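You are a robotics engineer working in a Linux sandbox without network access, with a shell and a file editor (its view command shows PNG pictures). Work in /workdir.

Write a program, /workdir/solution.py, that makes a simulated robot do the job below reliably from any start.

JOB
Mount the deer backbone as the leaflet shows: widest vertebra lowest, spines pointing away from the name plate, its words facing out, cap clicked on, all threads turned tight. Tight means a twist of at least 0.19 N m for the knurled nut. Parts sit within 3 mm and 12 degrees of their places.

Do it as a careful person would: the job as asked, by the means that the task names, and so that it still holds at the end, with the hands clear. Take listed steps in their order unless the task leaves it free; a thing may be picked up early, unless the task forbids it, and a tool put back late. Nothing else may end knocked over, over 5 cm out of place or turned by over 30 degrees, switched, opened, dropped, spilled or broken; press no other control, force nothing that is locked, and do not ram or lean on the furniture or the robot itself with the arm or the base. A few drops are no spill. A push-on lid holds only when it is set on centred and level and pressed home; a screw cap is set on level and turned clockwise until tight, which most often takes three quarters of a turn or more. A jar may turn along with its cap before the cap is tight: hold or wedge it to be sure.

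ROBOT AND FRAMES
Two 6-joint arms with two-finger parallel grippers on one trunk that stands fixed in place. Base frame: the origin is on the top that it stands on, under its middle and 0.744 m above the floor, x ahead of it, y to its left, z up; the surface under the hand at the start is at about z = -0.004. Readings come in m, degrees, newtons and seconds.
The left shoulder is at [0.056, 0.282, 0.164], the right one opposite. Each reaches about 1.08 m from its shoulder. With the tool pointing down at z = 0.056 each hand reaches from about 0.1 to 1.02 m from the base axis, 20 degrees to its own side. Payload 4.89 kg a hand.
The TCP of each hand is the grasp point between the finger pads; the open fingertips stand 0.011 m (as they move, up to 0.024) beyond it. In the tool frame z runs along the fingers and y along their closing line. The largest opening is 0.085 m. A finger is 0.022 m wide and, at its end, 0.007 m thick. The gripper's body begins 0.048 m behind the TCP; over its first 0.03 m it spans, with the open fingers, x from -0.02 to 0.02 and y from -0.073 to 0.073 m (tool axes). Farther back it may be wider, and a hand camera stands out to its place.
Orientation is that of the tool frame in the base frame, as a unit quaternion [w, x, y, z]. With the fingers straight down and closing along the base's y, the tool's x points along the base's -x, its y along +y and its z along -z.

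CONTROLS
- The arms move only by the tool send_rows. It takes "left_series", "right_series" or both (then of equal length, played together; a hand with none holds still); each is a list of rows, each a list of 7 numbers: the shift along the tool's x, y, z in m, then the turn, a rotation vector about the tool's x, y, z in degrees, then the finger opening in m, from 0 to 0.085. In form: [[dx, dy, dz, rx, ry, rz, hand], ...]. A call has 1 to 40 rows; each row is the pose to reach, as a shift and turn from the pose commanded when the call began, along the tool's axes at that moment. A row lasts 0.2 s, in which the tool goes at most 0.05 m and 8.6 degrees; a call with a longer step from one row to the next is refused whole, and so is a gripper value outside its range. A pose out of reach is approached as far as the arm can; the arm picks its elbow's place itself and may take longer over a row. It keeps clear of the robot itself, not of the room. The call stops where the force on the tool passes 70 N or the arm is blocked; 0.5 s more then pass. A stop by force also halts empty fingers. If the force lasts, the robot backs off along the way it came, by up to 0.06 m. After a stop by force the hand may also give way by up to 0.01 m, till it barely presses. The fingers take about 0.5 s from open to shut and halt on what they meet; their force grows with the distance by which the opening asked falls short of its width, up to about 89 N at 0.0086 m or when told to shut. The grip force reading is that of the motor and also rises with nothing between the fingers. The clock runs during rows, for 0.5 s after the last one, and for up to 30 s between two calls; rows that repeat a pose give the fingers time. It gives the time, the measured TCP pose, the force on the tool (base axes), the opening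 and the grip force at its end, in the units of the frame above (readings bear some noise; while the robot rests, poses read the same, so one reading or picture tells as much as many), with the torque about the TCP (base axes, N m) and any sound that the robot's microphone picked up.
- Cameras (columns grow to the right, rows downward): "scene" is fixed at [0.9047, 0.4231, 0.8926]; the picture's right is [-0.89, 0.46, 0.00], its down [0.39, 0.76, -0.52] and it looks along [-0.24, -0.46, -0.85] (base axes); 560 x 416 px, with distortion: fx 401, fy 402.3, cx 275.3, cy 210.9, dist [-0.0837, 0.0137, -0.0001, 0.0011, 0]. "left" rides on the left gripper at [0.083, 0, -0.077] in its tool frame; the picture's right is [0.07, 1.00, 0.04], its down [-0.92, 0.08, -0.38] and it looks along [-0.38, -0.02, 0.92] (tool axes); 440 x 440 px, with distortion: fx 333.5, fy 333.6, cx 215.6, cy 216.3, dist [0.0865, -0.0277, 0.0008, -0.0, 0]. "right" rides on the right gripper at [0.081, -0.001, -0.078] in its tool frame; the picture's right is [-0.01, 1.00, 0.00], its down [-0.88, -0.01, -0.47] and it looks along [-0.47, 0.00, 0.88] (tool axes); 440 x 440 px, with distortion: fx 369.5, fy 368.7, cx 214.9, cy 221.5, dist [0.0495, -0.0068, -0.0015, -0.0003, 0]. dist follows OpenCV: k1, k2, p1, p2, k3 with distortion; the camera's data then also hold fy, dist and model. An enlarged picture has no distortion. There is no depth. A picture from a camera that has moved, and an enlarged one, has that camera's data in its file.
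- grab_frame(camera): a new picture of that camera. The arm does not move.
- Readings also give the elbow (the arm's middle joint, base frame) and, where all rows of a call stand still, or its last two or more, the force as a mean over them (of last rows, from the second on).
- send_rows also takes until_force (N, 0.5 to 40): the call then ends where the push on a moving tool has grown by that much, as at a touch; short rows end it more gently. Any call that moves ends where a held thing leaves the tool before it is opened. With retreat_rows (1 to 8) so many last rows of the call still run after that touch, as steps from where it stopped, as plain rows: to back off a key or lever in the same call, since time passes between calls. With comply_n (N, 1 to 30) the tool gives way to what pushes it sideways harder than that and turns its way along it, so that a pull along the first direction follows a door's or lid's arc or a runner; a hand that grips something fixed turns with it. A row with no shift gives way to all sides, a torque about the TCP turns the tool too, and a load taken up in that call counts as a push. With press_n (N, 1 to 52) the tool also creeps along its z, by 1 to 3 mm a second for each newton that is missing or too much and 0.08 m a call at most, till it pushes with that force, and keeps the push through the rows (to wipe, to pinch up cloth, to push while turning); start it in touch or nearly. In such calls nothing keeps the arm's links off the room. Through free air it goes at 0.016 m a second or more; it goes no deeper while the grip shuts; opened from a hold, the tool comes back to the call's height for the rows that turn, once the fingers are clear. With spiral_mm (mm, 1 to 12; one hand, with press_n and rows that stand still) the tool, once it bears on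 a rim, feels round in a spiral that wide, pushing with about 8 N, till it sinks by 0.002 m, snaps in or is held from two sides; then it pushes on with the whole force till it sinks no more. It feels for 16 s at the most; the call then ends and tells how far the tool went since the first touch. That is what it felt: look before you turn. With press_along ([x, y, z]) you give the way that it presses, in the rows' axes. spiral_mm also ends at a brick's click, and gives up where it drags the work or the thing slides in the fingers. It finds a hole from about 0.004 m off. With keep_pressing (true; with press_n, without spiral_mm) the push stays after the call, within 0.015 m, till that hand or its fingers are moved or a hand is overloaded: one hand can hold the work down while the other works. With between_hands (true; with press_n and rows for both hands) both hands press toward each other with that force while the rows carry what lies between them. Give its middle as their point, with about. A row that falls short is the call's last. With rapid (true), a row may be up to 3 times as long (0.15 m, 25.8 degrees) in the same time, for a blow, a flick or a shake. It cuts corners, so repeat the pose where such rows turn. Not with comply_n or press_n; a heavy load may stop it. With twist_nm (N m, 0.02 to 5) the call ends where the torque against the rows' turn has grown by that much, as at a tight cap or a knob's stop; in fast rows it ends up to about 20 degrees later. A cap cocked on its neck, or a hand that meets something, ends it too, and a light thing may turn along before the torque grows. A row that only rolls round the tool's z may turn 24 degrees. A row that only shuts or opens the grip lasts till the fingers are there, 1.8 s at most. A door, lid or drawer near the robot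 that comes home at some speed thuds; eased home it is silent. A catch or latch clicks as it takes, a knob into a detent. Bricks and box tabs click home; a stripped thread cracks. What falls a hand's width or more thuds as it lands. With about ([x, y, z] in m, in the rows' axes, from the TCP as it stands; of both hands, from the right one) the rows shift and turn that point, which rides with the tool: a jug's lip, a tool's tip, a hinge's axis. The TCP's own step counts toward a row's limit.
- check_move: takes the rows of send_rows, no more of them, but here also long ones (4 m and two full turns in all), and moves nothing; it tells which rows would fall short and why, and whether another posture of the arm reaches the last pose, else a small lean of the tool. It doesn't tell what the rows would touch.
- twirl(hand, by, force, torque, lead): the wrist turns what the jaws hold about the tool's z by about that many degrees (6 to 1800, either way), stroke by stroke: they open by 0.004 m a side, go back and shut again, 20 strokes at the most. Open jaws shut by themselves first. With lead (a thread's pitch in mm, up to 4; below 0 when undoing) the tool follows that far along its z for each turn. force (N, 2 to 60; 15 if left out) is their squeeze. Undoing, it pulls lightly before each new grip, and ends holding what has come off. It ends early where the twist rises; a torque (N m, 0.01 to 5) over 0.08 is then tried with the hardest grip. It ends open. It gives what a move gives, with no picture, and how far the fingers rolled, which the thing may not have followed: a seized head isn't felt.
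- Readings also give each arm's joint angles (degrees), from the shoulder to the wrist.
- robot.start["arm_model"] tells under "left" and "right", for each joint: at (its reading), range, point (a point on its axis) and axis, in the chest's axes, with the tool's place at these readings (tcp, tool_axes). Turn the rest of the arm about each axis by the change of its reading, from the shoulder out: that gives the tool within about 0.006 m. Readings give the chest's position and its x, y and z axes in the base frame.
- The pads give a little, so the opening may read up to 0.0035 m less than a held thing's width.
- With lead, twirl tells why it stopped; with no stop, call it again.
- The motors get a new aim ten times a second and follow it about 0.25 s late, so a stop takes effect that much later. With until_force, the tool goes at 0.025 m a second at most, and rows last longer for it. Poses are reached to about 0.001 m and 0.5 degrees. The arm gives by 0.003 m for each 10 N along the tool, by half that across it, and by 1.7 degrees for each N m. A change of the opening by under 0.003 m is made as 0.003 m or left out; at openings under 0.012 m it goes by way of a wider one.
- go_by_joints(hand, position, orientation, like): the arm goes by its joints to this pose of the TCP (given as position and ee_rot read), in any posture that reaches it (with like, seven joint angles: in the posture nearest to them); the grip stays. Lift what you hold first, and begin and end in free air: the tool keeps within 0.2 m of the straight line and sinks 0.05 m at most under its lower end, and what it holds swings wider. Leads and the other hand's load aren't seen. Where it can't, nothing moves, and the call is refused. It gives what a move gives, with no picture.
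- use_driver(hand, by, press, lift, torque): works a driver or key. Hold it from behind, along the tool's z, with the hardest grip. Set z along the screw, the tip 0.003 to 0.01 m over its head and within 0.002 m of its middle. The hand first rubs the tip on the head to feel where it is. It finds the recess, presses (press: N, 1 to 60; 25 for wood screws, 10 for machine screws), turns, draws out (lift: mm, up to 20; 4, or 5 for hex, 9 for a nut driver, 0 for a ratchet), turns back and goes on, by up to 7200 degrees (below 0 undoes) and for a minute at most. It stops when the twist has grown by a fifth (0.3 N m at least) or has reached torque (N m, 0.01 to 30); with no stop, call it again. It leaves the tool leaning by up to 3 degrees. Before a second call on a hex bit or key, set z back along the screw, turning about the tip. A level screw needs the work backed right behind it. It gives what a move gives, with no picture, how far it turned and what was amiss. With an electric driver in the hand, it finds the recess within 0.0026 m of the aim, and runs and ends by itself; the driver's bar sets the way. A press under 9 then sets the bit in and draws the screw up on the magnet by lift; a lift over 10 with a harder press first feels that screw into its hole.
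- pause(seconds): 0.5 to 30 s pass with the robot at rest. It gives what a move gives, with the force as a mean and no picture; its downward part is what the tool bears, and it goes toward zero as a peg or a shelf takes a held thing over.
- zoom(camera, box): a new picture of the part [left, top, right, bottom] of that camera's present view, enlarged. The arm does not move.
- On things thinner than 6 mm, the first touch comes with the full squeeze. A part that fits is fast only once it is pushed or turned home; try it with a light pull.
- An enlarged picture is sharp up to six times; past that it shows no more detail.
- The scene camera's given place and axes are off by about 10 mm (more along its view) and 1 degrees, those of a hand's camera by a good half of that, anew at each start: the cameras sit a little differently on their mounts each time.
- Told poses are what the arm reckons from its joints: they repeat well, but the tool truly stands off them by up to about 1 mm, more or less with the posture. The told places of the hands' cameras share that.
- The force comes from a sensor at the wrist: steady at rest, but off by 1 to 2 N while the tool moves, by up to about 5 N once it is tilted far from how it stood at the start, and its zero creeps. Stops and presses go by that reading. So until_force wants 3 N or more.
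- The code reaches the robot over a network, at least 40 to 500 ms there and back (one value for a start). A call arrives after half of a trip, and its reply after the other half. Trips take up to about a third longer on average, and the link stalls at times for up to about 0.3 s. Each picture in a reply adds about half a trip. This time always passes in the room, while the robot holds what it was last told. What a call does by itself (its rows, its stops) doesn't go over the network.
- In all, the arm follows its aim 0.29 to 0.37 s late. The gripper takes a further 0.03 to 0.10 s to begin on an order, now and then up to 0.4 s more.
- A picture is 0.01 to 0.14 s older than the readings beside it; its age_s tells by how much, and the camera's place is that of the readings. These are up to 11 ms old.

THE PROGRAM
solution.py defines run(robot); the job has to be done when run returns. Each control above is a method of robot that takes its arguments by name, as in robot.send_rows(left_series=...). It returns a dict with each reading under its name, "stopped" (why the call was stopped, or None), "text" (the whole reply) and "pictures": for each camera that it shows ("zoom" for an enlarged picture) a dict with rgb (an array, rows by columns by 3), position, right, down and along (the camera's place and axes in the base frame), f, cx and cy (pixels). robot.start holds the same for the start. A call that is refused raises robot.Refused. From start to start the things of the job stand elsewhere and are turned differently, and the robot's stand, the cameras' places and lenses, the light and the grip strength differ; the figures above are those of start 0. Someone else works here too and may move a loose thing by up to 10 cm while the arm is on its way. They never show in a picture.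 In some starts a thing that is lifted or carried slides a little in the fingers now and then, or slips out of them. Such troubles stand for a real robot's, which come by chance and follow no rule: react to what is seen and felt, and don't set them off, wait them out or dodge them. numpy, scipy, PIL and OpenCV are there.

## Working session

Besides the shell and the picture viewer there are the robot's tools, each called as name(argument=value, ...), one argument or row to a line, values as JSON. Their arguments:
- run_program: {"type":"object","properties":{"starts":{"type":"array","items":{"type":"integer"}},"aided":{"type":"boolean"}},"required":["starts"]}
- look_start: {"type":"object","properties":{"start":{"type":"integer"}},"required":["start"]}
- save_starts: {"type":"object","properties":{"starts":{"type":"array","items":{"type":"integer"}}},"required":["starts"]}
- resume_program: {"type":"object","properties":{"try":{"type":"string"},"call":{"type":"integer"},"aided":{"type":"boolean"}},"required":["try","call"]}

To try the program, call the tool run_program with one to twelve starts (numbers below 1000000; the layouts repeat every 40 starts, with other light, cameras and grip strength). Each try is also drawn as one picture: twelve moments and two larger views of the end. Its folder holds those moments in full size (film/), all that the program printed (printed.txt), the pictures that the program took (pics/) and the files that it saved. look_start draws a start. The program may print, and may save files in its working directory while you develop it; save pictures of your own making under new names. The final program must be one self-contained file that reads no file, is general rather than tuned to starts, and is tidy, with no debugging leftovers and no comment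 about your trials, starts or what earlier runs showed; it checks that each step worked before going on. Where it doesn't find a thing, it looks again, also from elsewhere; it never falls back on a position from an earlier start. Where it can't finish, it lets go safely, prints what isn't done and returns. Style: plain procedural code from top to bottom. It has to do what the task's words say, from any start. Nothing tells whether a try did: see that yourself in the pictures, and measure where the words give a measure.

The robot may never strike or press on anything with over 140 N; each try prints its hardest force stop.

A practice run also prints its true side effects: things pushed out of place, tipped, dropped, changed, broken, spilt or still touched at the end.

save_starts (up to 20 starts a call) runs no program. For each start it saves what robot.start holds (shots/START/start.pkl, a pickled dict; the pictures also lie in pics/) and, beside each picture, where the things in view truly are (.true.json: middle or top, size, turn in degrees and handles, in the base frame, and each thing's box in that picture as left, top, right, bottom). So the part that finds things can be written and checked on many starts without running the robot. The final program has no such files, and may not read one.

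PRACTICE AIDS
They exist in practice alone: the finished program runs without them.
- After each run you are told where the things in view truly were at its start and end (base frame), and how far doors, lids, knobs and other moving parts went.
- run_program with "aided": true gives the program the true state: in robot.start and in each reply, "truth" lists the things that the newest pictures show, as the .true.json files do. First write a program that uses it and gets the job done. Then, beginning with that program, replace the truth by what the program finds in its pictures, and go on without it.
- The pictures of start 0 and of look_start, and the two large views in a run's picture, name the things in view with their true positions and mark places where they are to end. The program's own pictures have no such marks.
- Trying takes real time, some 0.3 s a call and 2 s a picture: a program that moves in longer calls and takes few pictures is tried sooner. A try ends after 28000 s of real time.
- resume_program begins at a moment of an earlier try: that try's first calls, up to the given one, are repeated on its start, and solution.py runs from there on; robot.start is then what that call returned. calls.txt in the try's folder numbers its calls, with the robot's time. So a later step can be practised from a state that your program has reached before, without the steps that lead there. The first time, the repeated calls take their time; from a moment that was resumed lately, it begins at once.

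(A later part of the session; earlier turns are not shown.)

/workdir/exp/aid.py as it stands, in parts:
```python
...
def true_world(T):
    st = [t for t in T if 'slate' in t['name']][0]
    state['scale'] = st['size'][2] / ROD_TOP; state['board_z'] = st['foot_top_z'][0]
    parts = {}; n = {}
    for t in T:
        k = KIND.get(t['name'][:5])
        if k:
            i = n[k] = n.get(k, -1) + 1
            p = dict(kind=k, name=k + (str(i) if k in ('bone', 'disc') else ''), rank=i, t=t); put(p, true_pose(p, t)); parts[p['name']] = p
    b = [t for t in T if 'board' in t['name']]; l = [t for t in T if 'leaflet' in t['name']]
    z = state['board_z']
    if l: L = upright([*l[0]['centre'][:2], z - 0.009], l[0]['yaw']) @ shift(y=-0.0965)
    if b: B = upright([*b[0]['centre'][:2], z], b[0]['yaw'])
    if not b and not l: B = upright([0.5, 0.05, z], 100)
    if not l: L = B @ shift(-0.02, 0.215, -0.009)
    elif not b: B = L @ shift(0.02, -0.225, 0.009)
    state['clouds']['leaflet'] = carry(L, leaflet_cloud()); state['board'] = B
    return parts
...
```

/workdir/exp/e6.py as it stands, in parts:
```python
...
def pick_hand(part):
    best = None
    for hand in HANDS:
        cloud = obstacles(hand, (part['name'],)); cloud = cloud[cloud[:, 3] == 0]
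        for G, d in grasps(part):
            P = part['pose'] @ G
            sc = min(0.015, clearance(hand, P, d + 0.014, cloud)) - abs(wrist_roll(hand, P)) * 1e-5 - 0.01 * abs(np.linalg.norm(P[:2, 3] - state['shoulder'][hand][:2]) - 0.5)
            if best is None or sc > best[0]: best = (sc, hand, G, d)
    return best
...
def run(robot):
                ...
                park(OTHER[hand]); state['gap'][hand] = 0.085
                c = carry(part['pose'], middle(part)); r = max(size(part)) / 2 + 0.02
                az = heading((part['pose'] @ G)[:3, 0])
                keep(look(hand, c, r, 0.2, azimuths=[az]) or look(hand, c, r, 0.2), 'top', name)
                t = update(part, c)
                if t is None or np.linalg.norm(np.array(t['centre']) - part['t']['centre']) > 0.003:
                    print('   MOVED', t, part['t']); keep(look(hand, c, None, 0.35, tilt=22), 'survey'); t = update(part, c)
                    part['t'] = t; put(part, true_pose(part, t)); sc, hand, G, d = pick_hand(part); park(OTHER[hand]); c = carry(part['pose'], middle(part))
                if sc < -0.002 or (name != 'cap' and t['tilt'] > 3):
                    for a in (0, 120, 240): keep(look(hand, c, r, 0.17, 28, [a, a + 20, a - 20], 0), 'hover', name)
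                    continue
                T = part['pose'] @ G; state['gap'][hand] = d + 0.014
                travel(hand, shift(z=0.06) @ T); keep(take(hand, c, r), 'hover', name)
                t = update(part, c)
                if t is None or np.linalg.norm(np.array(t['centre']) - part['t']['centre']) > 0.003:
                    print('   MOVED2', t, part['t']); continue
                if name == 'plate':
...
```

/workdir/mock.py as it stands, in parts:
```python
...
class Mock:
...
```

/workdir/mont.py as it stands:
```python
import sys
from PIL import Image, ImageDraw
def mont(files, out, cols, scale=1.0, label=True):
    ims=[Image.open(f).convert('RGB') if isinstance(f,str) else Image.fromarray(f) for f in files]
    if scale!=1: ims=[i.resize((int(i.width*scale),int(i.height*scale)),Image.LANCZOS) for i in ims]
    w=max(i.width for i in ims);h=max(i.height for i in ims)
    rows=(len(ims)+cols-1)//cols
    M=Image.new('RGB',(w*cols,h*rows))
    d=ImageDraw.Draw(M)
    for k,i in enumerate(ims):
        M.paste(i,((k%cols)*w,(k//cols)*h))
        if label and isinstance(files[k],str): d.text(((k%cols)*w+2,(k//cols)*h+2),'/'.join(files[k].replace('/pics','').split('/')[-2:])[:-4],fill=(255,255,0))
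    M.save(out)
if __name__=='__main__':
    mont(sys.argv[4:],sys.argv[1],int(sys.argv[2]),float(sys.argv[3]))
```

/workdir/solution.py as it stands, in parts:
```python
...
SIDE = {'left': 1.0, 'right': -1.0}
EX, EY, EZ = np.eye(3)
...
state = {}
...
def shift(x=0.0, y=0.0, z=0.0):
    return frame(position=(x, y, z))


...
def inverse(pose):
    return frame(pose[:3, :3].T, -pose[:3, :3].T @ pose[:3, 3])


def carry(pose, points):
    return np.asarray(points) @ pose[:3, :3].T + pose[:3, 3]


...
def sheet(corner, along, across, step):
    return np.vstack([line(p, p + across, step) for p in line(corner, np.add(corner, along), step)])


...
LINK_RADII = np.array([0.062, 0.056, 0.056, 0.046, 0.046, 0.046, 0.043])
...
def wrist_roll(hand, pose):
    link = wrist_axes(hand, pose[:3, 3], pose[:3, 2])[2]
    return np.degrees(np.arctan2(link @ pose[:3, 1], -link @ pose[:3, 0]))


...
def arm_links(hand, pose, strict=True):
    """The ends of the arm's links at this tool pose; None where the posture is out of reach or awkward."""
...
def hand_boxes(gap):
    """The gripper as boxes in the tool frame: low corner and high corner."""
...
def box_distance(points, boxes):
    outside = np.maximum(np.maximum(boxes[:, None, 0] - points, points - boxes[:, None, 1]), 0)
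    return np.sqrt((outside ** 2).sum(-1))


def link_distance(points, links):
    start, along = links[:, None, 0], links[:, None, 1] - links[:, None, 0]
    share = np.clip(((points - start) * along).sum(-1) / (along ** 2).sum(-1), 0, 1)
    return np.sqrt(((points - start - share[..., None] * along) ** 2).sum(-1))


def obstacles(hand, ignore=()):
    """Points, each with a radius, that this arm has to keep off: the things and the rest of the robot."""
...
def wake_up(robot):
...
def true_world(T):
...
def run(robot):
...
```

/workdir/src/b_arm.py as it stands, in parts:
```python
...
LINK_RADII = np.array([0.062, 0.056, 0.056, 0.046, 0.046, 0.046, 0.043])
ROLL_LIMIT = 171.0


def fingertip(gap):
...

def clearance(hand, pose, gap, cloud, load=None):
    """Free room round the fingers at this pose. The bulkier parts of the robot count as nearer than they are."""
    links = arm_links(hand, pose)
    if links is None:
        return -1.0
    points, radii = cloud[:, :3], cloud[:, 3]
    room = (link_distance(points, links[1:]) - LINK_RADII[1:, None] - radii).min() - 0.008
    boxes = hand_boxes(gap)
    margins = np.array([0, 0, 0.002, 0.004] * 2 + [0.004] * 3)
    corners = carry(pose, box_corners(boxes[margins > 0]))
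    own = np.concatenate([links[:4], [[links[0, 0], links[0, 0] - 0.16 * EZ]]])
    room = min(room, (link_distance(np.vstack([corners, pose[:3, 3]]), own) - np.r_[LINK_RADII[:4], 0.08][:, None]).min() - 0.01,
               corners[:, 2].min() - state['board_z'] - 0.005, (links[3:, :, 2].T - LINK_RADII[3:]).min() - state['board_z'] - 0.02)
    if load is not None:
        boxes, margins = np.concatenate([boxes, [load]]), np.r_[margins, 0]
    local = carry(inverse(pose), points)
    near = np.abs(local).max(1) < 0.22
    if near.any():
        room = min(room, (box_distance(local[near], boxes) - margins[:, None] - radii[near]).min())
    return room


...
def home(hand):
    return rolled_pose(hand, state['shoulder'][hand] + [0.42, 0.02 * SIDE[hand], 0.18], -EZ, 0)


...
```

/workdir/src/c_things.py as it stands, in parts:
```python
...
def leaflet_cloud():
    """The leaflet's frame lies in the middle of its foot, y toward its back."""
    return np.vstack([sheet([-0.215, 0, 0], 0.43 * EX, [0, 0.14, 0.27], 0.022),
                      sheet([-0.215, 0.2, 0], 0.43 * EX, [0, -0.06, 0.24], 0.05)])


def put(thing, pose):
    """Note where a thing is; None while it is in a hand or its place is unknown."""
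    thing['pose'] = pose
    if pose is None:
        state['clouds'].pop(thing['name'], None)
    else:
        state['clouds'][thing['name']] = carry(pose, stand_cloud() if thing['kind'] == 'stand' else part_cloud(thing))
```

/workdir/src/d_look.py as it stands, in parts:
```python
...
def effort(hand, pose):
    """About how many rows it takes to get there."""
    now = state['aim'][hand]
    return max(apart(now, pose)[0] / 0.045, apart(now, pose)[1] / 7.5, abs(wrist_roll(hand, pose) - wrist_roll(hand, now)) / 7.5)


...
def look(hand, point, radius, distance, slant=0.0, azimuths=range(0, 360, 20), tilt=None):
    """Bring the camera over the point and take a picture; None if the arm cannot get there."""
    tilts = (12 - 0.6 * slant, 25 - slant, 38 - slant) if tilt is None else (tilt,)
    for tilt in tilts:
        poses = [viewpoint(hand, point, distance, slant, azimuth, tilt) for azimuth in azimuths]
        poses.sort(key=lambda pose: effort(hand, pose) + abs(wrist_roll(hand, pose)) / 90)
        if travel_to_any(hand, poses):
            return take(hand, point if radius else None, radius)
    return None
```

run_program(
  starts=[12],
  aided=true,
)

```text
start 12: the program ran to its end; ended at 26 s after 17 calls; force stops 0; side effects: none; picture: runs/010_start12/film.png
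truly, at the start (base frame, m): slate specimen stand middle [0.381, -0.059, 0.124], turned 145.0 degrees; loin vertebra middle [0.631, -0.092, 0.016], turned -161.0 degrees; cork disc middle [0.329, 0.164, 0.013], turned -44.0 degrees; loin vertebra middle [0.625, -0.242, 0.016], turned 13.0 degrees; cork disc middle [0.288, 0.205, 0.013], turned 147.0 degrees; loin vertebra middle [0.562, -0.177, 0.015], turned 37.0 degrees; cork disc middle [0.239, 0.245, 0.013], turned 134.0 degrees; loin vertebra middle [0.501, -0.305, 0.015], turned 59.0 degrees; cork disc middle [0.287, 0.115, 0.013], turned 129.0 degrees; loin vertebra middle [0.808, -0.228, 0.014], turned -170.0 degrees; cork disc middle [0.24, 0.152, 0.013], turned 130.0 degrees; loin vertebra middle [0.489, 0.032, 0.014], turned 140.0 degrees; name plate middle [0.403, 0.1, 0.018], turned -41.0 degrees; knurled nut middle [0.286, 0.026, 0.009], turned -91.0 degrees; acorn cap middle [0.085, 0.21, 0.001], turned 27.0 degrees; backbone leaflet middle [0.241, -0.293, 0.126], turned 134.0 degrees
truly, at the end (base frame, m): slate specimen stand middle [0.381, -0.059, 0.124], turned 145.0 degrees; loin vertebra middle [0.631, -0.092, 0.016], turned -161.0 degrees; cork disc middle [0.329, 0.164, 0.013], turned -44.0 degrees; loin vertebra middle [0.625, -0.242, 0.016], turned 13.0 degrees; cork disc middle [0.288, 0.205, 0.013], turned 147.0 degrees; loin vertebra middle [0.562, -0.177, 0.015], turned 37.0 degrees; cork disc middle [0.239, 0.245, 0.013], turned 134.0 degrees; loin vertebra middle [0.501, -0.305, 0.015], turned 59.0 degrees; cork disc middle [0.287, 0.115, 0.013], turned 129.0 degrees; loin vertebra middle [0.808, -0.228, 0.014], turned -170.0 degrees; cork disc middle [0.24, 0.152, 0.013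], turned 130.0 degrees; loin vertebra middle [0.489, 0.032, 0.014], turned 140.0 degrees; name plate middle [0.403, 0.1, 0.018], turned -41.0 degrees; knurled nut middle [0.286, 0.026, 0.009], turned -91.0 degrees; acorn cap middle [0.085, 0.21, 0.001], turned 27.0 degrees; backbone project board middle [0.423, -0.057, 0.002], turned 139.0 degrees
[ 0.6503 -0.2199  0.3402] 0.106 None [-0.1, 0.0, 0.5]
[ 0.7007 -0.1997  0.0799] 0.075 None [0.2, -0.2, 0.1]
[ 0.7601 -0.1998  0.0805] 0.059 None [0.4, 0.1, -0.4]
[ 0.7998 -0.2001  0.0696] 0.044 None [0.4, -0.1, -0.2]
[ 0.8198 -0.2007  0.0708] 0.037 None [0.5, 0.2, 0.2]
[ 0.8403 -0.2003  0.07  ] 0.029 None [-0.2, 0.2, 0.5]
[ 0.8599 -0.1997  0.0705] 0.02 None [-0.1, 0.1, 0.0]
[ 0.8795 -0.2003  0.0695] 0.011 None [0.4, -0.1, -0.1]
[ 0.8999 -0.198   0.0757] 0.001 None [0.5, 0.1, 0.1]
```

```bash
cd /workdir && ls runs/010_start12/pics/*zoom*png; python3 mont.py tmp/m.png 3 0.8 $(ls runs/010_start12/pics/*zoom*png | tail -3)
```

```text
runs/010_start12/pics/005_zoom.png
runs/010_start12/pics/008_zoom.png
runs/010_start12/pics/010_zoom.png
runs/010_start12/pics/012_zoom.png
runs/010_start12/pics/015_zoom.png
runs/010_start12/pics/017_zoom.png
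runs/010_start12/pics/019_zoom.png
```

View /workdir/tmp/m.png

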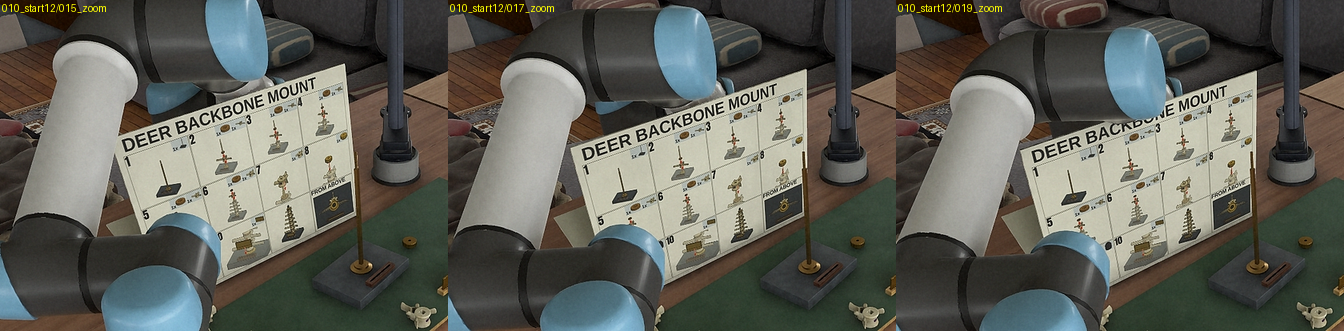

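```bash
cd /workdir && python3 - <<'EOF'
import cv2,glob,numpy as np
fs=sorted(glob.glob('runs/010_start12/pics/*zoom*png'))
im0=cv2.imread(fs[0],0); print(im0.shape)
t=im0[55:110,385:435]
for f in fs:
    r=cv2.matchTemplate(cv2.imread(f,0),t,cv2.TM_CCOEFF_NORMED); print(f,cv2.minMaxLoc(r)[1::2])
EOF
```

```text
(414, 560)
runs/010_start12/pics/005_zoom.png (0.9999995827674866, (385, 55))
runs/010_start12/pics/008_zoom.png (0.9348283410072327, (396, 55))
runs/010_start12/pics/010_zoom.png (0.9076319932937622, (402, 56))
runs/010_start12/pics/012_zoom.png (0.8767204880714417, (412, 58))
runs/010_start12/pics/015_zoom.png (0.8577842712402344, (417, 61))
runs/010_start12/pics/017_zoom.png (0.8068287968635559, (433, 68))
runs/010_start12/pics/019_zoom.png (0.8153323531150818, (436, 70))
```

```bash
cd /workdir && python3 - <<'EOF'
import re
s=open('src/c_things.py').read()
a=s.index("    return np.vstack([sheet([-0.215"); b=s.index("def put(")
s=s[:a]+"    return sheet([-0.212, 0, 0], 0.424 * EX, [0, 0.1, 0.266], 0.02)\n\n\n"+s[b:]
open('src/c_things.py','w').write(s)
s=open('exp/aid.py').read()
s=s.replace("B @ shift(-0.02, 0.215, -0.009)","B @ shift(-0.02, 0.205, -0.009)").replace("L @ shift(0.02, -0.225, 0.009)","L @ shift(0.03, -0.2, 0.009)")
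open('exp/aid.py','w').write(s)
EOF
cat src/[a-d]_*.py exp/aid.py exp/e6.py > solution.py && for s in 1 2 3 4 5 6 7 8 12 14 18; do python3 mock.py $s 2>&1 | grep -v '^\(bone\|disc\|nut\|cap\|plate\).* 0\.0\|^real' | tail -8 | tr '\n' ';'; echo; done
```

```text
bone3 right -0.0016 98.1;   TROUBLE no free way for the arm;start 1 sim time 243 calls 96 pics 79 cpu 1.8;
no view hover bone0;bone3 right -0.0174 81.89999999999999;no view top bone3;no view hover bone3;no view hover bone3;no view hover bone3;plate right -0.0423 171.14999999999995;start 2 sim time 196 calls 83 pics 72 cpu 1.4;
no view back plate;start 3 sim time 237 calls 108 pics 86 cpu 1.5;
no view hover bone0;no view hover bone0;bone3 right -0.0203 80.7;no view hover bone3;no view hover bone3;no view hover bone3;bone5 left -0.0024 104.64999999999999;start 4 sim time 190 calls 86 pics 72 cpu 1.2;
bone0 right -0.0442 53.6;no view hover bone0;no view hover bone0;no view hover bone0;cap left -1.0024 179.74999999999986;plate left -0.0267 193.54999999999987;no view hover plate;start 5 sim time 204 calls 84 pics 75 cpu 1.9;
bone0 right -0.0068 53.6;no view hover bone0;no view hover bone0;no view hover bone0;   TROUBLE no free way for the arm;no view top cap;   TROUBLE no free way for the arm;start 6 sim time 170 calls 76 pics 69 cpu 2.2;
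no view hover bone0;bone3 right -0.0455 72.05;no view top bone3;no view hover bone3;no view hover bone3;no view hover bone3;no view back plate;start 7 sim time 193 calls 87 pics 72 cpu 1.4;
cap right -0.0265 184.6;no view hover cap;no view back plate;start 8 sim time 235 calls 101 pics 83 cpu 1.9;
no view top cap;   TROUBLE no free way for the arm;start 12 sim time 238 calls 100 pics 81 cpu 2.4;
   no place pose True;start 14 sim time 219 calls 103 pics 85 cpu 1.6;
bone0 right -0.0316 53.400000000000006;no view hover bone0;no view hover bone0;no view hover bone0;no view back plate;start 18 sim time 216 calls 92 pics 77 cpu 1.5;
```

```bash
cd /workdir && cat > exp/why.py <<'EOF'
def why(hand, pose, gap, ignore=(), load=None):
    links = arm_links(hand, pose)
    if links is None: return 'posture roll=%d' % wrist_roll(hand, pose)
    out = []
    boxes = hand_boxes(gap) if load is None else np.concatenate([hand_boxes(gap), [load]])
    for name, pts in state['clouds'].items():
        if name in ignore: continue
        d = link_distance(pts, links[1:]).min(1) - LINK_RADII[1:]; out.append((round(d.min() - 0.008, 3), name, 'link%d' % (d.argmin() + 1)))
        d = box_distance(carry(inverse(pose), pts), boxes).min(1); out.append((round(d.min(), 3), name, 'box%d' % d.argmin()))
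    return ' '.join(map(str, min(out)))
EOF
cat > tmp/dbg.py <<'EOF'
import sys; sys.path.insert(0,'/workdir')
import mock, numpy as np, os
os.chdir('/workdir/tmp')
exec(open('/workdir/solution.py').read()+open('/workdir/exp/why.py').read())
for s in list(range(17))+[18,19]:
    m=mock.Mock(s); wake_up(m); P=true_world(m.truth)
    for n,p in P.items():
        if n=='stand': continue
        sc,h,G,d=pick_hand(p)
        if sc<0.002: print(s,n,h,round(sc,3),p['pose'][:2,3],why(h,p['pose']@G,d+0.014,(n,)))
EOF
python3 tmp/dbg.py
```

```text
1 bone2 left -0.004 [ 0.39   -0.2127] -0.0 stand link4
1 bone3 right -0.002 [ 0.5446 -0.1571] 0.0 bone1 box0
2 bone0 right -0.002 [ 0.4528 -0.386 ] -0.001 leaflet link1
2 bone1 right -0.01 [ 0.5787 -0.3414] -0.01 leaflet link1
2 bone3 right -0.017 [ 0.5797 -0.4891] -0.016 leaflet link1
2 plate right -0.042 [0.637 0.041] -0.04 stand link5
3 bone1 right 0.002 [ 0.6044 -0.2104] 0.003 bone2 box4
3 bone2 right -0.0 [ 0.5128 -0.2141] 0.0 bone0 box5
4 bone0 right -0.005 [ 0.5509 -0.4332] -0.004 leaflet link1
4 bone3 right -0.02 [ 0.663  -0.4119] -0.019 leaflet link1
4 bone5 left -0.002 [ 0.6206 -0.0029] 0.0 plate box1
5 bone0 right -0.044 [ 0.4148 -0.462 ] -0.042 leaflet link1
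5 bone1 left -0.007 [ 0.5478 -0.3291] -0.003 leaflet link1
5 bone2 right -0.042 [ 0.5277 -0.4915] -0.041 leaflet link1
5 plate left -0.027 [ 0.606 -0.018] -0.025 stand link6
5 cap left -1.002 [0.6267 0.2974] posture roll=172
6 bone0 right -0.007 [ 0.5973 -0.3083] -0.005 leaflet link1
6 bone4 right -0.028 [ 0.7234 -0.2768] -0.026 leaflet link1
7 bone0 right -0.039 [ 0.3934 -0.5581] -0.037 leaflet link1
7 bone1 right -0.053 [ 0.6185 -0.403 ] -0.052 leaflet link1
7 bone2 left -0.015 [ 0.4145 -0.3885] -0.011 stand link3
7 bone3 right -0.046 [ 0.5792 -0.5755] -0.044 leaflet link1
7 bone4 left -0.022 [ 0.6216 -0.2362] -0.017 leaflet link1
8 cap right -0.026 [0.2481 0.2087] -0.024 stand link4
9 plate left -0.005 [0.611 0.154] -0.004 stand link5
10 cap right -0.002 [0.5622 0.1927] 0.002 disc4 box0
11 bone2 right 0.0 [ 0.523  -0.2381] 0.001 bone1 box1
12 bone4 right -0.031 [ 0.8052 -0.2122] -0.029 leaflet link1
13 bone3 right -0.01 [ 0.6952 -0.4392] -0.008 leaflet link1
16 bone4 right -0.009 [ 0.7597 -0.2606] -0.007 leaflet link1
18 bone0 right -0.032 [ 0.4542 -0.5651] -0.031 leaflet link1
18 bone1 right -0.003 [ 0.6553 -0.3107] -0.002 leaflet link1
18 bone2 right -0.052 [ 0.6039 -0.5901] -0.051 leaflet link1
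19 bone5 right -0.007 [ 0.6183 -0.1032] -0.005 stand link5
```

```bash
cd /workdir && python3 - <<'EOF'
import pickle,numpy as np
np.set_printoptions(precision=3,suppress=True,linewidth=160)
s=pickle.load(open('shots/0/start.pkl','rb'))
for h in ('left','right'):
    m=s['arm_model'][h]
    print(h, m.keys())
    for i in range(len(m['at'])): print(m['at'][i], m['range'][i], m['point'][i], m['axis'][i])
    print(m['tcp'], m['tool_axes'])
EOF
python3 mont.py tmp/m.png 5 0.6 $(for s in 0 2 3 4 5 7 9 10 11 13 15 16 18 19 8; do echo shots/$s/pics/000_scene.png; done)
```

```text
left dict_keys(['at', 'range', 'point', 'axis', 'slides', 'tcp', 'tool_axes'])
1.49 [-170.0, 170.0] [0.06, 0.42, 0.0] [0.0, 0.0, -1.0]
-1.28 [-95.0, 112.0] [0.0564, 0.282, 0.0] [0.0259, 0.9997, 0.0]
0.0 [0.0, 0.0] [0.0564, 0.282, 0.0] [0.0, 0.0, 0.0]
95.54 [2.0, 164.0] [0.0504, 0.4132, 0.4249] [0.0259, 0.9997, 0.0]
94.25 [-66.0, 273.0] [0.4411, 0.4031, 0.3958] [-0.0259, -0.9997, 0.0]
89.76 [-170.0, 170.0] [0.4378, 0.2761, 0.3958] [0.9997, -0.0259, -0.0004]
1.57 [-175.0, 175.0] [0.5378, 0.2731, 0.2957] [0.0005, 0.0042, 1.0]
[0.5377, 0.2725, 0.1537] [[-1.0, -0.0015, 0.0005], [-0.0015, 1.0, -0.0042], [-0.0005, -0.0042, -1.0]]
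right dict_keys(['at', 'range', 'point', 'axis', 'slides', 'tcp', 'tool_axes'])
8.87 [-170.0, 170.0] [0.06, -0.42, 0.0] [0.0, 0.0, 1.0]
-0.9 [-95.0, 112.0] [0.0387, -0.2836, 0.0] [-0.1541, 0.988, 0.0]
0.0 [0.0, 0.0] [0.0387, -0.2836, 0.0] [0.0, 0.0, 0.0]
91.66 [2.0, 164.0] [0.0523, -0.4141, 0.425] [-0.1541, 0.988, 0.0]
90.75 [-66.0, 273.0] [0.4396, -0.3537, 0.4198] [0.1541, -0.988, 0.0]
89.94 [-170.0, 170.0] [0.42, -0.2282, 0.4198] [-0.988, -0.1541, 0.0001]
8.86 [-175.0, 175.0] [0.5188, -0.2127, 0.3198] [-0.0002, 0.001, -1.0]
[0.5187, -0.2126, 0.1777] [[-1.0, -0.0002, 0.0002], [-0.0002, 1.0, 0.001], [-0.0002, 0.001, -1.0]]
```

View /workdir/tmp/m.png

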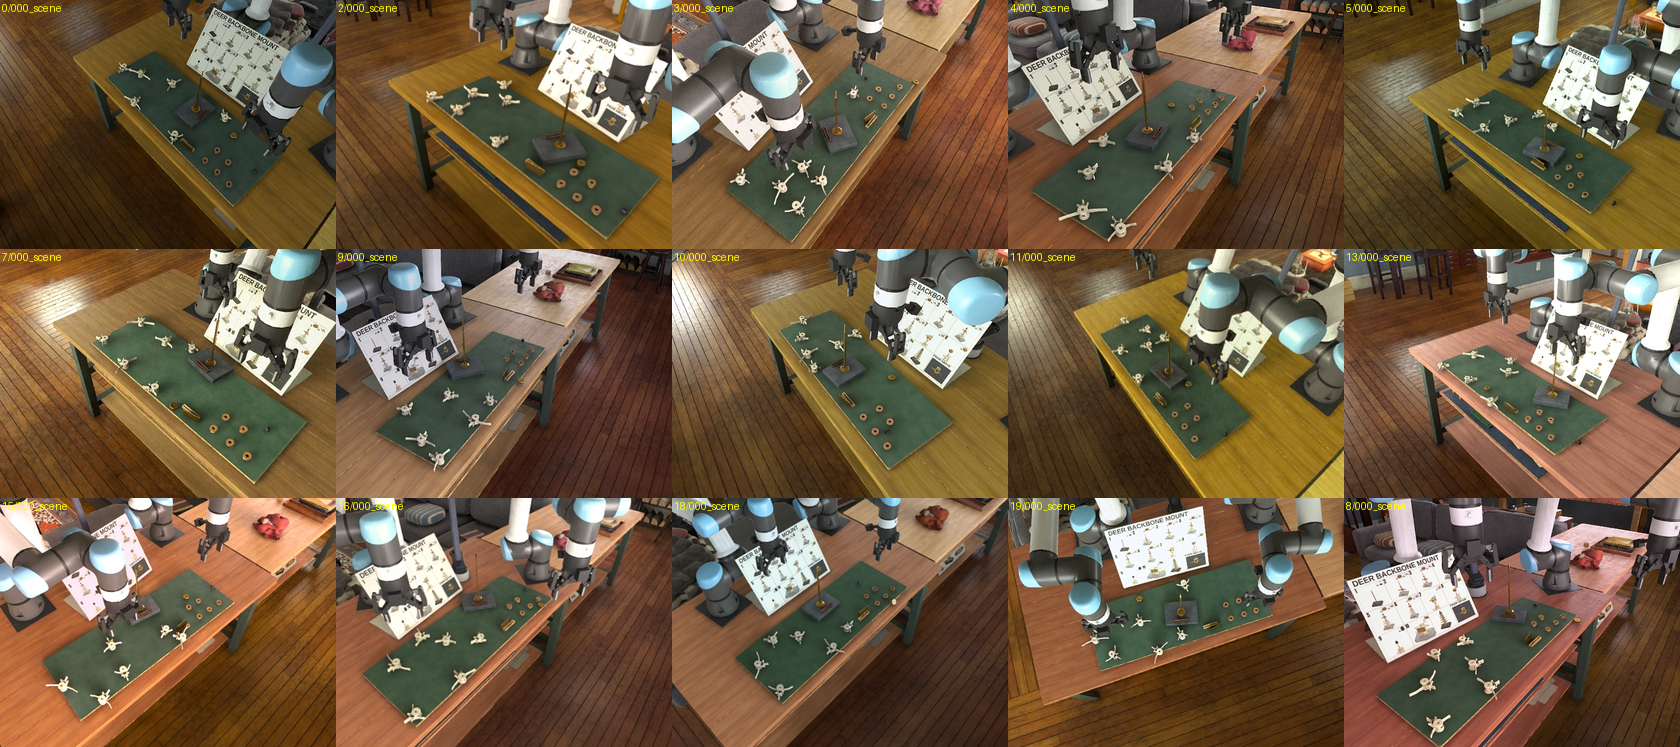

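```bash
cd /workdir && python3 - <<'EOF'
s=open('src/b_arm.py').read()
s=s.replace("room = (link_distance(points, links[1:]) - LINK_RADII[1:, None] - radii).min() - 0.008","room = (link_distance(points, links[2:]) - LINK_RADII[2:, None] - radii).min() - 0.008")
s=s.replace("def clearance(","""def brush(hand, pose):
    \"\"\"How far the upper arm reaches into the leaflet's place, which may lie right before a shoulder.\"\"\"
    if 'leaflet' not in state['clouds']:
        return 0.0
    return max(0.0, 0.065 - link_distance(state['clouds']['leaflet'], arm_links(hand, pose, strict=False)[1:2]).min())


def clearance(""")
s=s.replace("[0.42, 0.02 * SIDE[hand], 0.18]","[0.37, -0.03 * SIDE[hand], 0.18]")
open('src/b_arm.py','w').write(s)
s=open('src/d_look.py').read()
s=s.replace("effort(hand, pose) + abs(wrist_roll(hand, pose)) / 90)","effort(hand, pose) + abs(wrist_roll(hand, pose)) / 90 + 600 * brush(hand, pose))")
open('src/d_look.py','w').write(s)
s=open('exp/why.py').read()
s=s.replace("links[1:]","links[2:]").replace("LINK_RADII[1:]","LINK_RADII[2:]").replace("d.argmin() + 1","d.argmin() + 2")
open('exp/why.py','w').write(s)
EOF
cat src/[a-d]_*.py exp/aid.py exp/e6.py > solution.py && for s in 1 2 3 4 5 6 7 8 9 12 13 18; do python3 mock.py $s 2>&1 | grep -v '^\(bone\|disc\|nut\|cap\|plate\).* 0\.0\|^real' | tail -8 | tr '\n' ';'; echo; done
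```

```text
bone3 right -0.0016 97.7;   TROUBLE no free way for the arm;start 1 sim time 240 calls 96 pics 79 cpu 1.9;
plate right -0.0423 207.39999999999992;start 2 sim time 234 calls 102 pics 84 cpu 1.7;
start 3 sim time 242 calls 109 pics 87 cpu 1.5;
bone5 left -0.0024 137.59999999999997;start 4 sim time 223 calls 99 pics 81 cpu 1.4;
cap left -1.0024 182.5499999999999;plate left -0.0267 196.3499999999999;no view hover plate;start 5 sim time 207 calls 92 pics 81 cpu 1.4;
no view top bone5;   TROUBLE no free way for the arm;no view top nut;   TROUBLE no free way for the arm;   TROUBLE no free way for the arm;no view top plate;   TROUBLE no free way for the arm;start 6 sim time 113 calls 51 pics 50 cpu 3.8;
no view back plate;start 7 sim time 237 calls 108 pics 86 cpu 1.5;
cap right -0.0265 182.79999999999993;no view hover cap;start 8 sim time 236 calls 102 pics 84 cpu 1.7;
   no place pose True;plate left -0.0051 199.04999999999987;start 9 sim time 217 calls 96 pics 79 cpu 1.3;
no view top cap;   TROUBLE no free way for the arm;start 12 sim time 232 calls 100 pics 81 cpu 2.3;
no view back plate;   no place pose True;start 13 sim time 226 calls 104 pics 81 cpu 1.3;
no view back plate;start 18 sim time 229 calls 100 pics 83 cpu 1.5;
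```

```bash
cd /workdir && cat > tmp/dbg.py <<'EOF'
import sys; sys.path.insert(0,'/workdir')
import mock, numpy as np, os, io, contextlib
os.chdir('/workdir/tmp')
exec(open('/workdir/solution.py').read()+open('/workdir/exp/why.py').read())
_fw=find_way; _ta=travel_to_any; N=[0]
def d(hand,p): return f"{p[:3,3]} z={p[:3,2].round(2)} roll {wrist_roll(hand,p):.0f} c={clearance(hand,p,state['gap'][hand],obstacles(hand),state['load'][hand]):.3f} {why(hand,p,state['gap'][hand],load=state['load'][hand])}"
def find_way(hand,a,b,ig=()):
    w=_fw(hand,a,b,ig)
    if w is None and N[0]<2: N[0]+=1; sys.stderr.write(f'{s} NOWAY {hand}\n  {d(hand,a)}\n  {d(hand,b)}\n')
    return w
def travel_to_any(hand,poses,room=0.012):
    r=_ta(hand,poses,room)
    if not r and room<0.01: sys.stderr.write(f'{s} NOPLACE {hand} {d(hand,poses[0])}\n')
    return r
for s in map(int,sys.argv[1:]):
    N[0]=0
    with contextlib.redirect_stdout(io.StringIO()): run(mock.Mock(s))
EOF
python3 tmp/dbg.py 1 6 9 12 13 14
```

```text
1 NOWAY right
  [0.28   0.2696 0.1155] z=[-0.1   0.18 -0.98] roll 119 c=0.039 0.08 disc4 box4
  [0.2571 0.3224 0.085 ] z=[-0.  0. -1.] roll 44 c=-0.023 0.049 cap box0
6 NOWAY left
  [ 0.46   -0.304   0.0806] z=[ 0. -0. -1.] roll 81 c=0.003 0.042 stand link3
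  [ 0.3875 -0.0598  0.297 ] z=[-0. -0. -1.] roll -149 c=0.017 0.017 stand box11
6 NOPLACE left [ 0.3875 -0.0598  0.297 ] z=[-0. -0. -1.] roll -149 c=0.017 0.017 stand box11
6 NOWAY left
  [ 0.46   -0.304   0.0906] z=[ 0. -0. -1.] roll 81 c=0.000 0.046 bone3 box0
  [0.3652 0.2163 0.126 ] z=[-0.2   0.07 -0.98] roll 7 c=0.088 0.088 plate box4
9 NOPLACE left [0.438  0.07   0.2835] z=[-0.  1. -0.] roll -180 c=-1.000 posture roll=-180
12 NOWAY right
  [0.286  0.026  0.0889] z=[-0.  0. -1.] roll -11 c=0.050 0.05 nut box0
  [0.0843 0.2113 0.079 ] z=[-0. -0. -1.] roll -41 c=-0.061 0.049 cap box0
13 NOPLACE right [0.3861 0.0544 0.0948] z=[ 0.34  0.25 -0.91] roll 6 c=-0.030 -0.03 leaflet link5
14 NOPLACE left [ 0.2123 -0.0386  0.0898] z=[ 0.41  0.11 -0.91] roll -82 c=-0.004 0.0 leaflet box10
```

```bash
cd /workdir && python3 - <<'EOF'
s=open('src/b_arm.py').read()
s=s.replace("strict=False)[1:2]).min())","strict=False)[:2]).min())")
s=s.replace("state['shoulder'][hand] + [0.37, -0.03 * SIDE[hand], 0.18]","state['shoulder'][hand] + RESTING_PLACE[hand]")
s=s.replace("ROLL_LIMIT = 171.0\n","ROLL_LIMIT = 171.0\nRESTING_PLACE = {'left': (0.32, 0.16, 0.2), 'right': (0.28, 0.08, 0.2)}\n")
open('src/b_arm.py','w').write(s)
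s=open('exp/e6.py').read()
s=s.replace("- 0.01 * abs(np.linalg.norm","- 0.04 * abs(np.linalg.norm").replace("if sc < -0.002 or","if sc < -0.012 or")
open('exp/e6.py','w').write(s)
EOF
cat src/[a-d]_*.py exp/aid.py exp/e6.py > solution.py && for s in 1 2 3 4 5 6 7 8 9 12 13 18; do python3 mock.py $s 2>&1 | grep -v '^\(bone\|disc\|nut\|cap\|plate\).* 0\.0\|^real' | tail -8 | tr '\n' ';'; echo; done; python3 tmp/dbg.py 1 6 12
```

```text
bone3 right -0.0036 100.29999999999998;no view top cap;   TROUBLE no free way for the arm;start 1 sim time 236 calls 94 pics 78 cpu 1.8;
plate right -0.0493 213.5999999999999;start 2 sim time 240 calls 102 pics 84 cpu 1.7;
start 3 sim time 245 calls 108 pics 87 cpu 1.6;
bone3 right -0.0004 100.84999999999998;bone5 left -0.008 142.99999999999997;start 4 sim time 232 calls 104 pics 84 cpu 1.5;
cap left -1.0045 188.5499999999999;plate right -0.0319 202.3499999999999;no view hover plate;start 5 sim time 218 calls 93 pics 81 cpu 1.6;
bone3 left -0.0033 95.35000000000001;   no place pose True;no view top disc1;   TROUBLE no free way for the arm;no view top cap;   TROUBLE no free way for the arm;start 6 sim time 188 calls 85 pics 71 cpu 2.9;
no view stand_all ;no view stand_all ;no view stand_all ;bone5 right -0.0008 138.94999999999996;no view back plate;start 7 sim time 239 calls 106 pics 77 cpu 1.7;
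cap right -0.0312 191.39999999999995;no view hover cap;no view hover cap;no view hover cap;start 8 sim time 226 calls 98 pics 82 cpu 1.8;
   no place pose True;plate left -0.0083 203.4499999999999;   no place pose True;start 9 sim time 223 calls 102 pics 80 cpu 1.4;
   TROUBLE no free way for the arm;start 12 sim time 249 calls 101 pics 82 cpu 2.2;
no view back plate;   no place pose True;start 13 sim time 232 calls 104 pics 81 cpu 1.4;
no view back plate;start 18 sim time 238 calls 102 pics 83 cpu 1.5;1 NOWAY right
  [ 0.3402 -0.3402  0.3641] z=[ 0.  0. -1.] roll 89 c=0.091 0.094 leaflet box4
  [0.2571 0.3224 0.085 ] z=[-0.  0. -1.] roll 44 c=-0.053 0.049 cap box0
6 NOWAY left
  [ 0.46   -0.304   0.0806] z=[ 0. -0. -1.] roll 81 c=0.006 0.042 stand link3
  [ 0.3875 -0.0598  0.297 ] z=[-0. -0. -1.] roll -149 c=0.017 0.017 stand box11
6 NOPLACE left [ 0.3875 -0.0598  0.297 ] z=[-0. -0. -1.] roll -149 c=0.017 0.017 stand box11
6 NOWAY left
  [ 0.46   -0.304   0.0906] z=[ 0. -0. -1.] roll 81 c=0.001 0.046 bone3 box0
  [0.3652 0.2163 0.126 ] z=[-0.2   0.07 -0.98] roll 7 c=0.088 0.088 plate box4
12 NOWAY right
  [0.1305 0.1649 0.1091] z=[-0.16  0.13 -0.98] roll 105 c=0.020 0.09 cap box0
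  [0.0843 0.2113 0.079 ] z=[-0. -0. -1.] roll -41 c=-0.044 0.049 cap box0
```

```bash
cd /workdir && python3 - <<'EOF'
s=open('exp/e6.py').read()
s=s.replace("- 0.04 * abs(np.linalg.norm","- 0.02 * (hand == ('left' if part['kind'] == 'bone' else 'right')) - 0.01 * abs(np.linalg.norm")
open('exp/e6.py','w').write(s)
EOF
cat src/[a-d]_*.py exp/aid.py exp/e6.py > solution.py && for s in 1 2 3 4 5 6 7 8 9 12 13 18; do python3 mock.py $s 2>&1 | grep -v '^\(bone\|disc\|nut\|cap\|plate\).* 0\.0\|^real' | tail -8 | tr '\n' ';'; echo; done
```

```text
bone3 right -0.0016 100.29999999999998;cap right -0.0081 210.59999999999997;no view top cap;   TROUBLE no free way for the arm;start 1 sim time 253 calls 99 pics 78 cpu 1.9;
plate left -0.0519 213.5999999999999;start 2 sim time 232 calls 100 pics 84 cpu 1.5;
start 3 sim time 256 calls 110 pics 87 cpu 1.7;
bone5 right -0.0096 142.99999999999997;start 4 sim time 242 calls 106 pics 84 cpu 1.6;
cap left -1.0024 188.5499999999999;plate left -0.0267 202.3499999999999;no view hover plate;start 5 sim time 213 calls 92 pics 81 cpu 1.4;
bone3 left -0.0134 95.35000000000001;no view hover bone3;no view hover bone3;no view hover bone3;cap right -0.008 174.44999999999993;no view top cap;   TROUBLE no free way for the arm;start 6 sim time 206 calls 88 pics 75 cpu 2.0;
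no view stand_all ;no view stand_all ;no view stand_all ;no view back plate;start 7 sim time 241 calls 106 pics 77 cpu 1.6;
bone5 left -0.0081 144.79999999999998;cap right -0.0465 191.39999999999995;no view hover cap;no view hover cap;no view hover cap;plate right -0.0064 198.69999999999996;start 8 sim time 226 calls 98 pics 82 cpu 1.7;
   no place pose True;plate left -0.0051 203.4499999999999;   no place pose True;start 9 sim time 223 calls 102 pics 80 cpu 1.4;
bone3 left -0.0092 101.30000000000003;bone5 left -0.0059 155.7;cap right -0.0067 194.09999999999994;   TROUBLE no free way for the arm;start 12 sim time 242 calls 99 pics 82 cpu 2.1;
plate right -0.0075 217.34999999999982;no view back plate;   no place pose True;start 13 sim time 235 calls 104 pics 81 cpu 1.4;
no view back plate;start 18 sim time 238 calls 102 pics 83 cpu 1.5;
```

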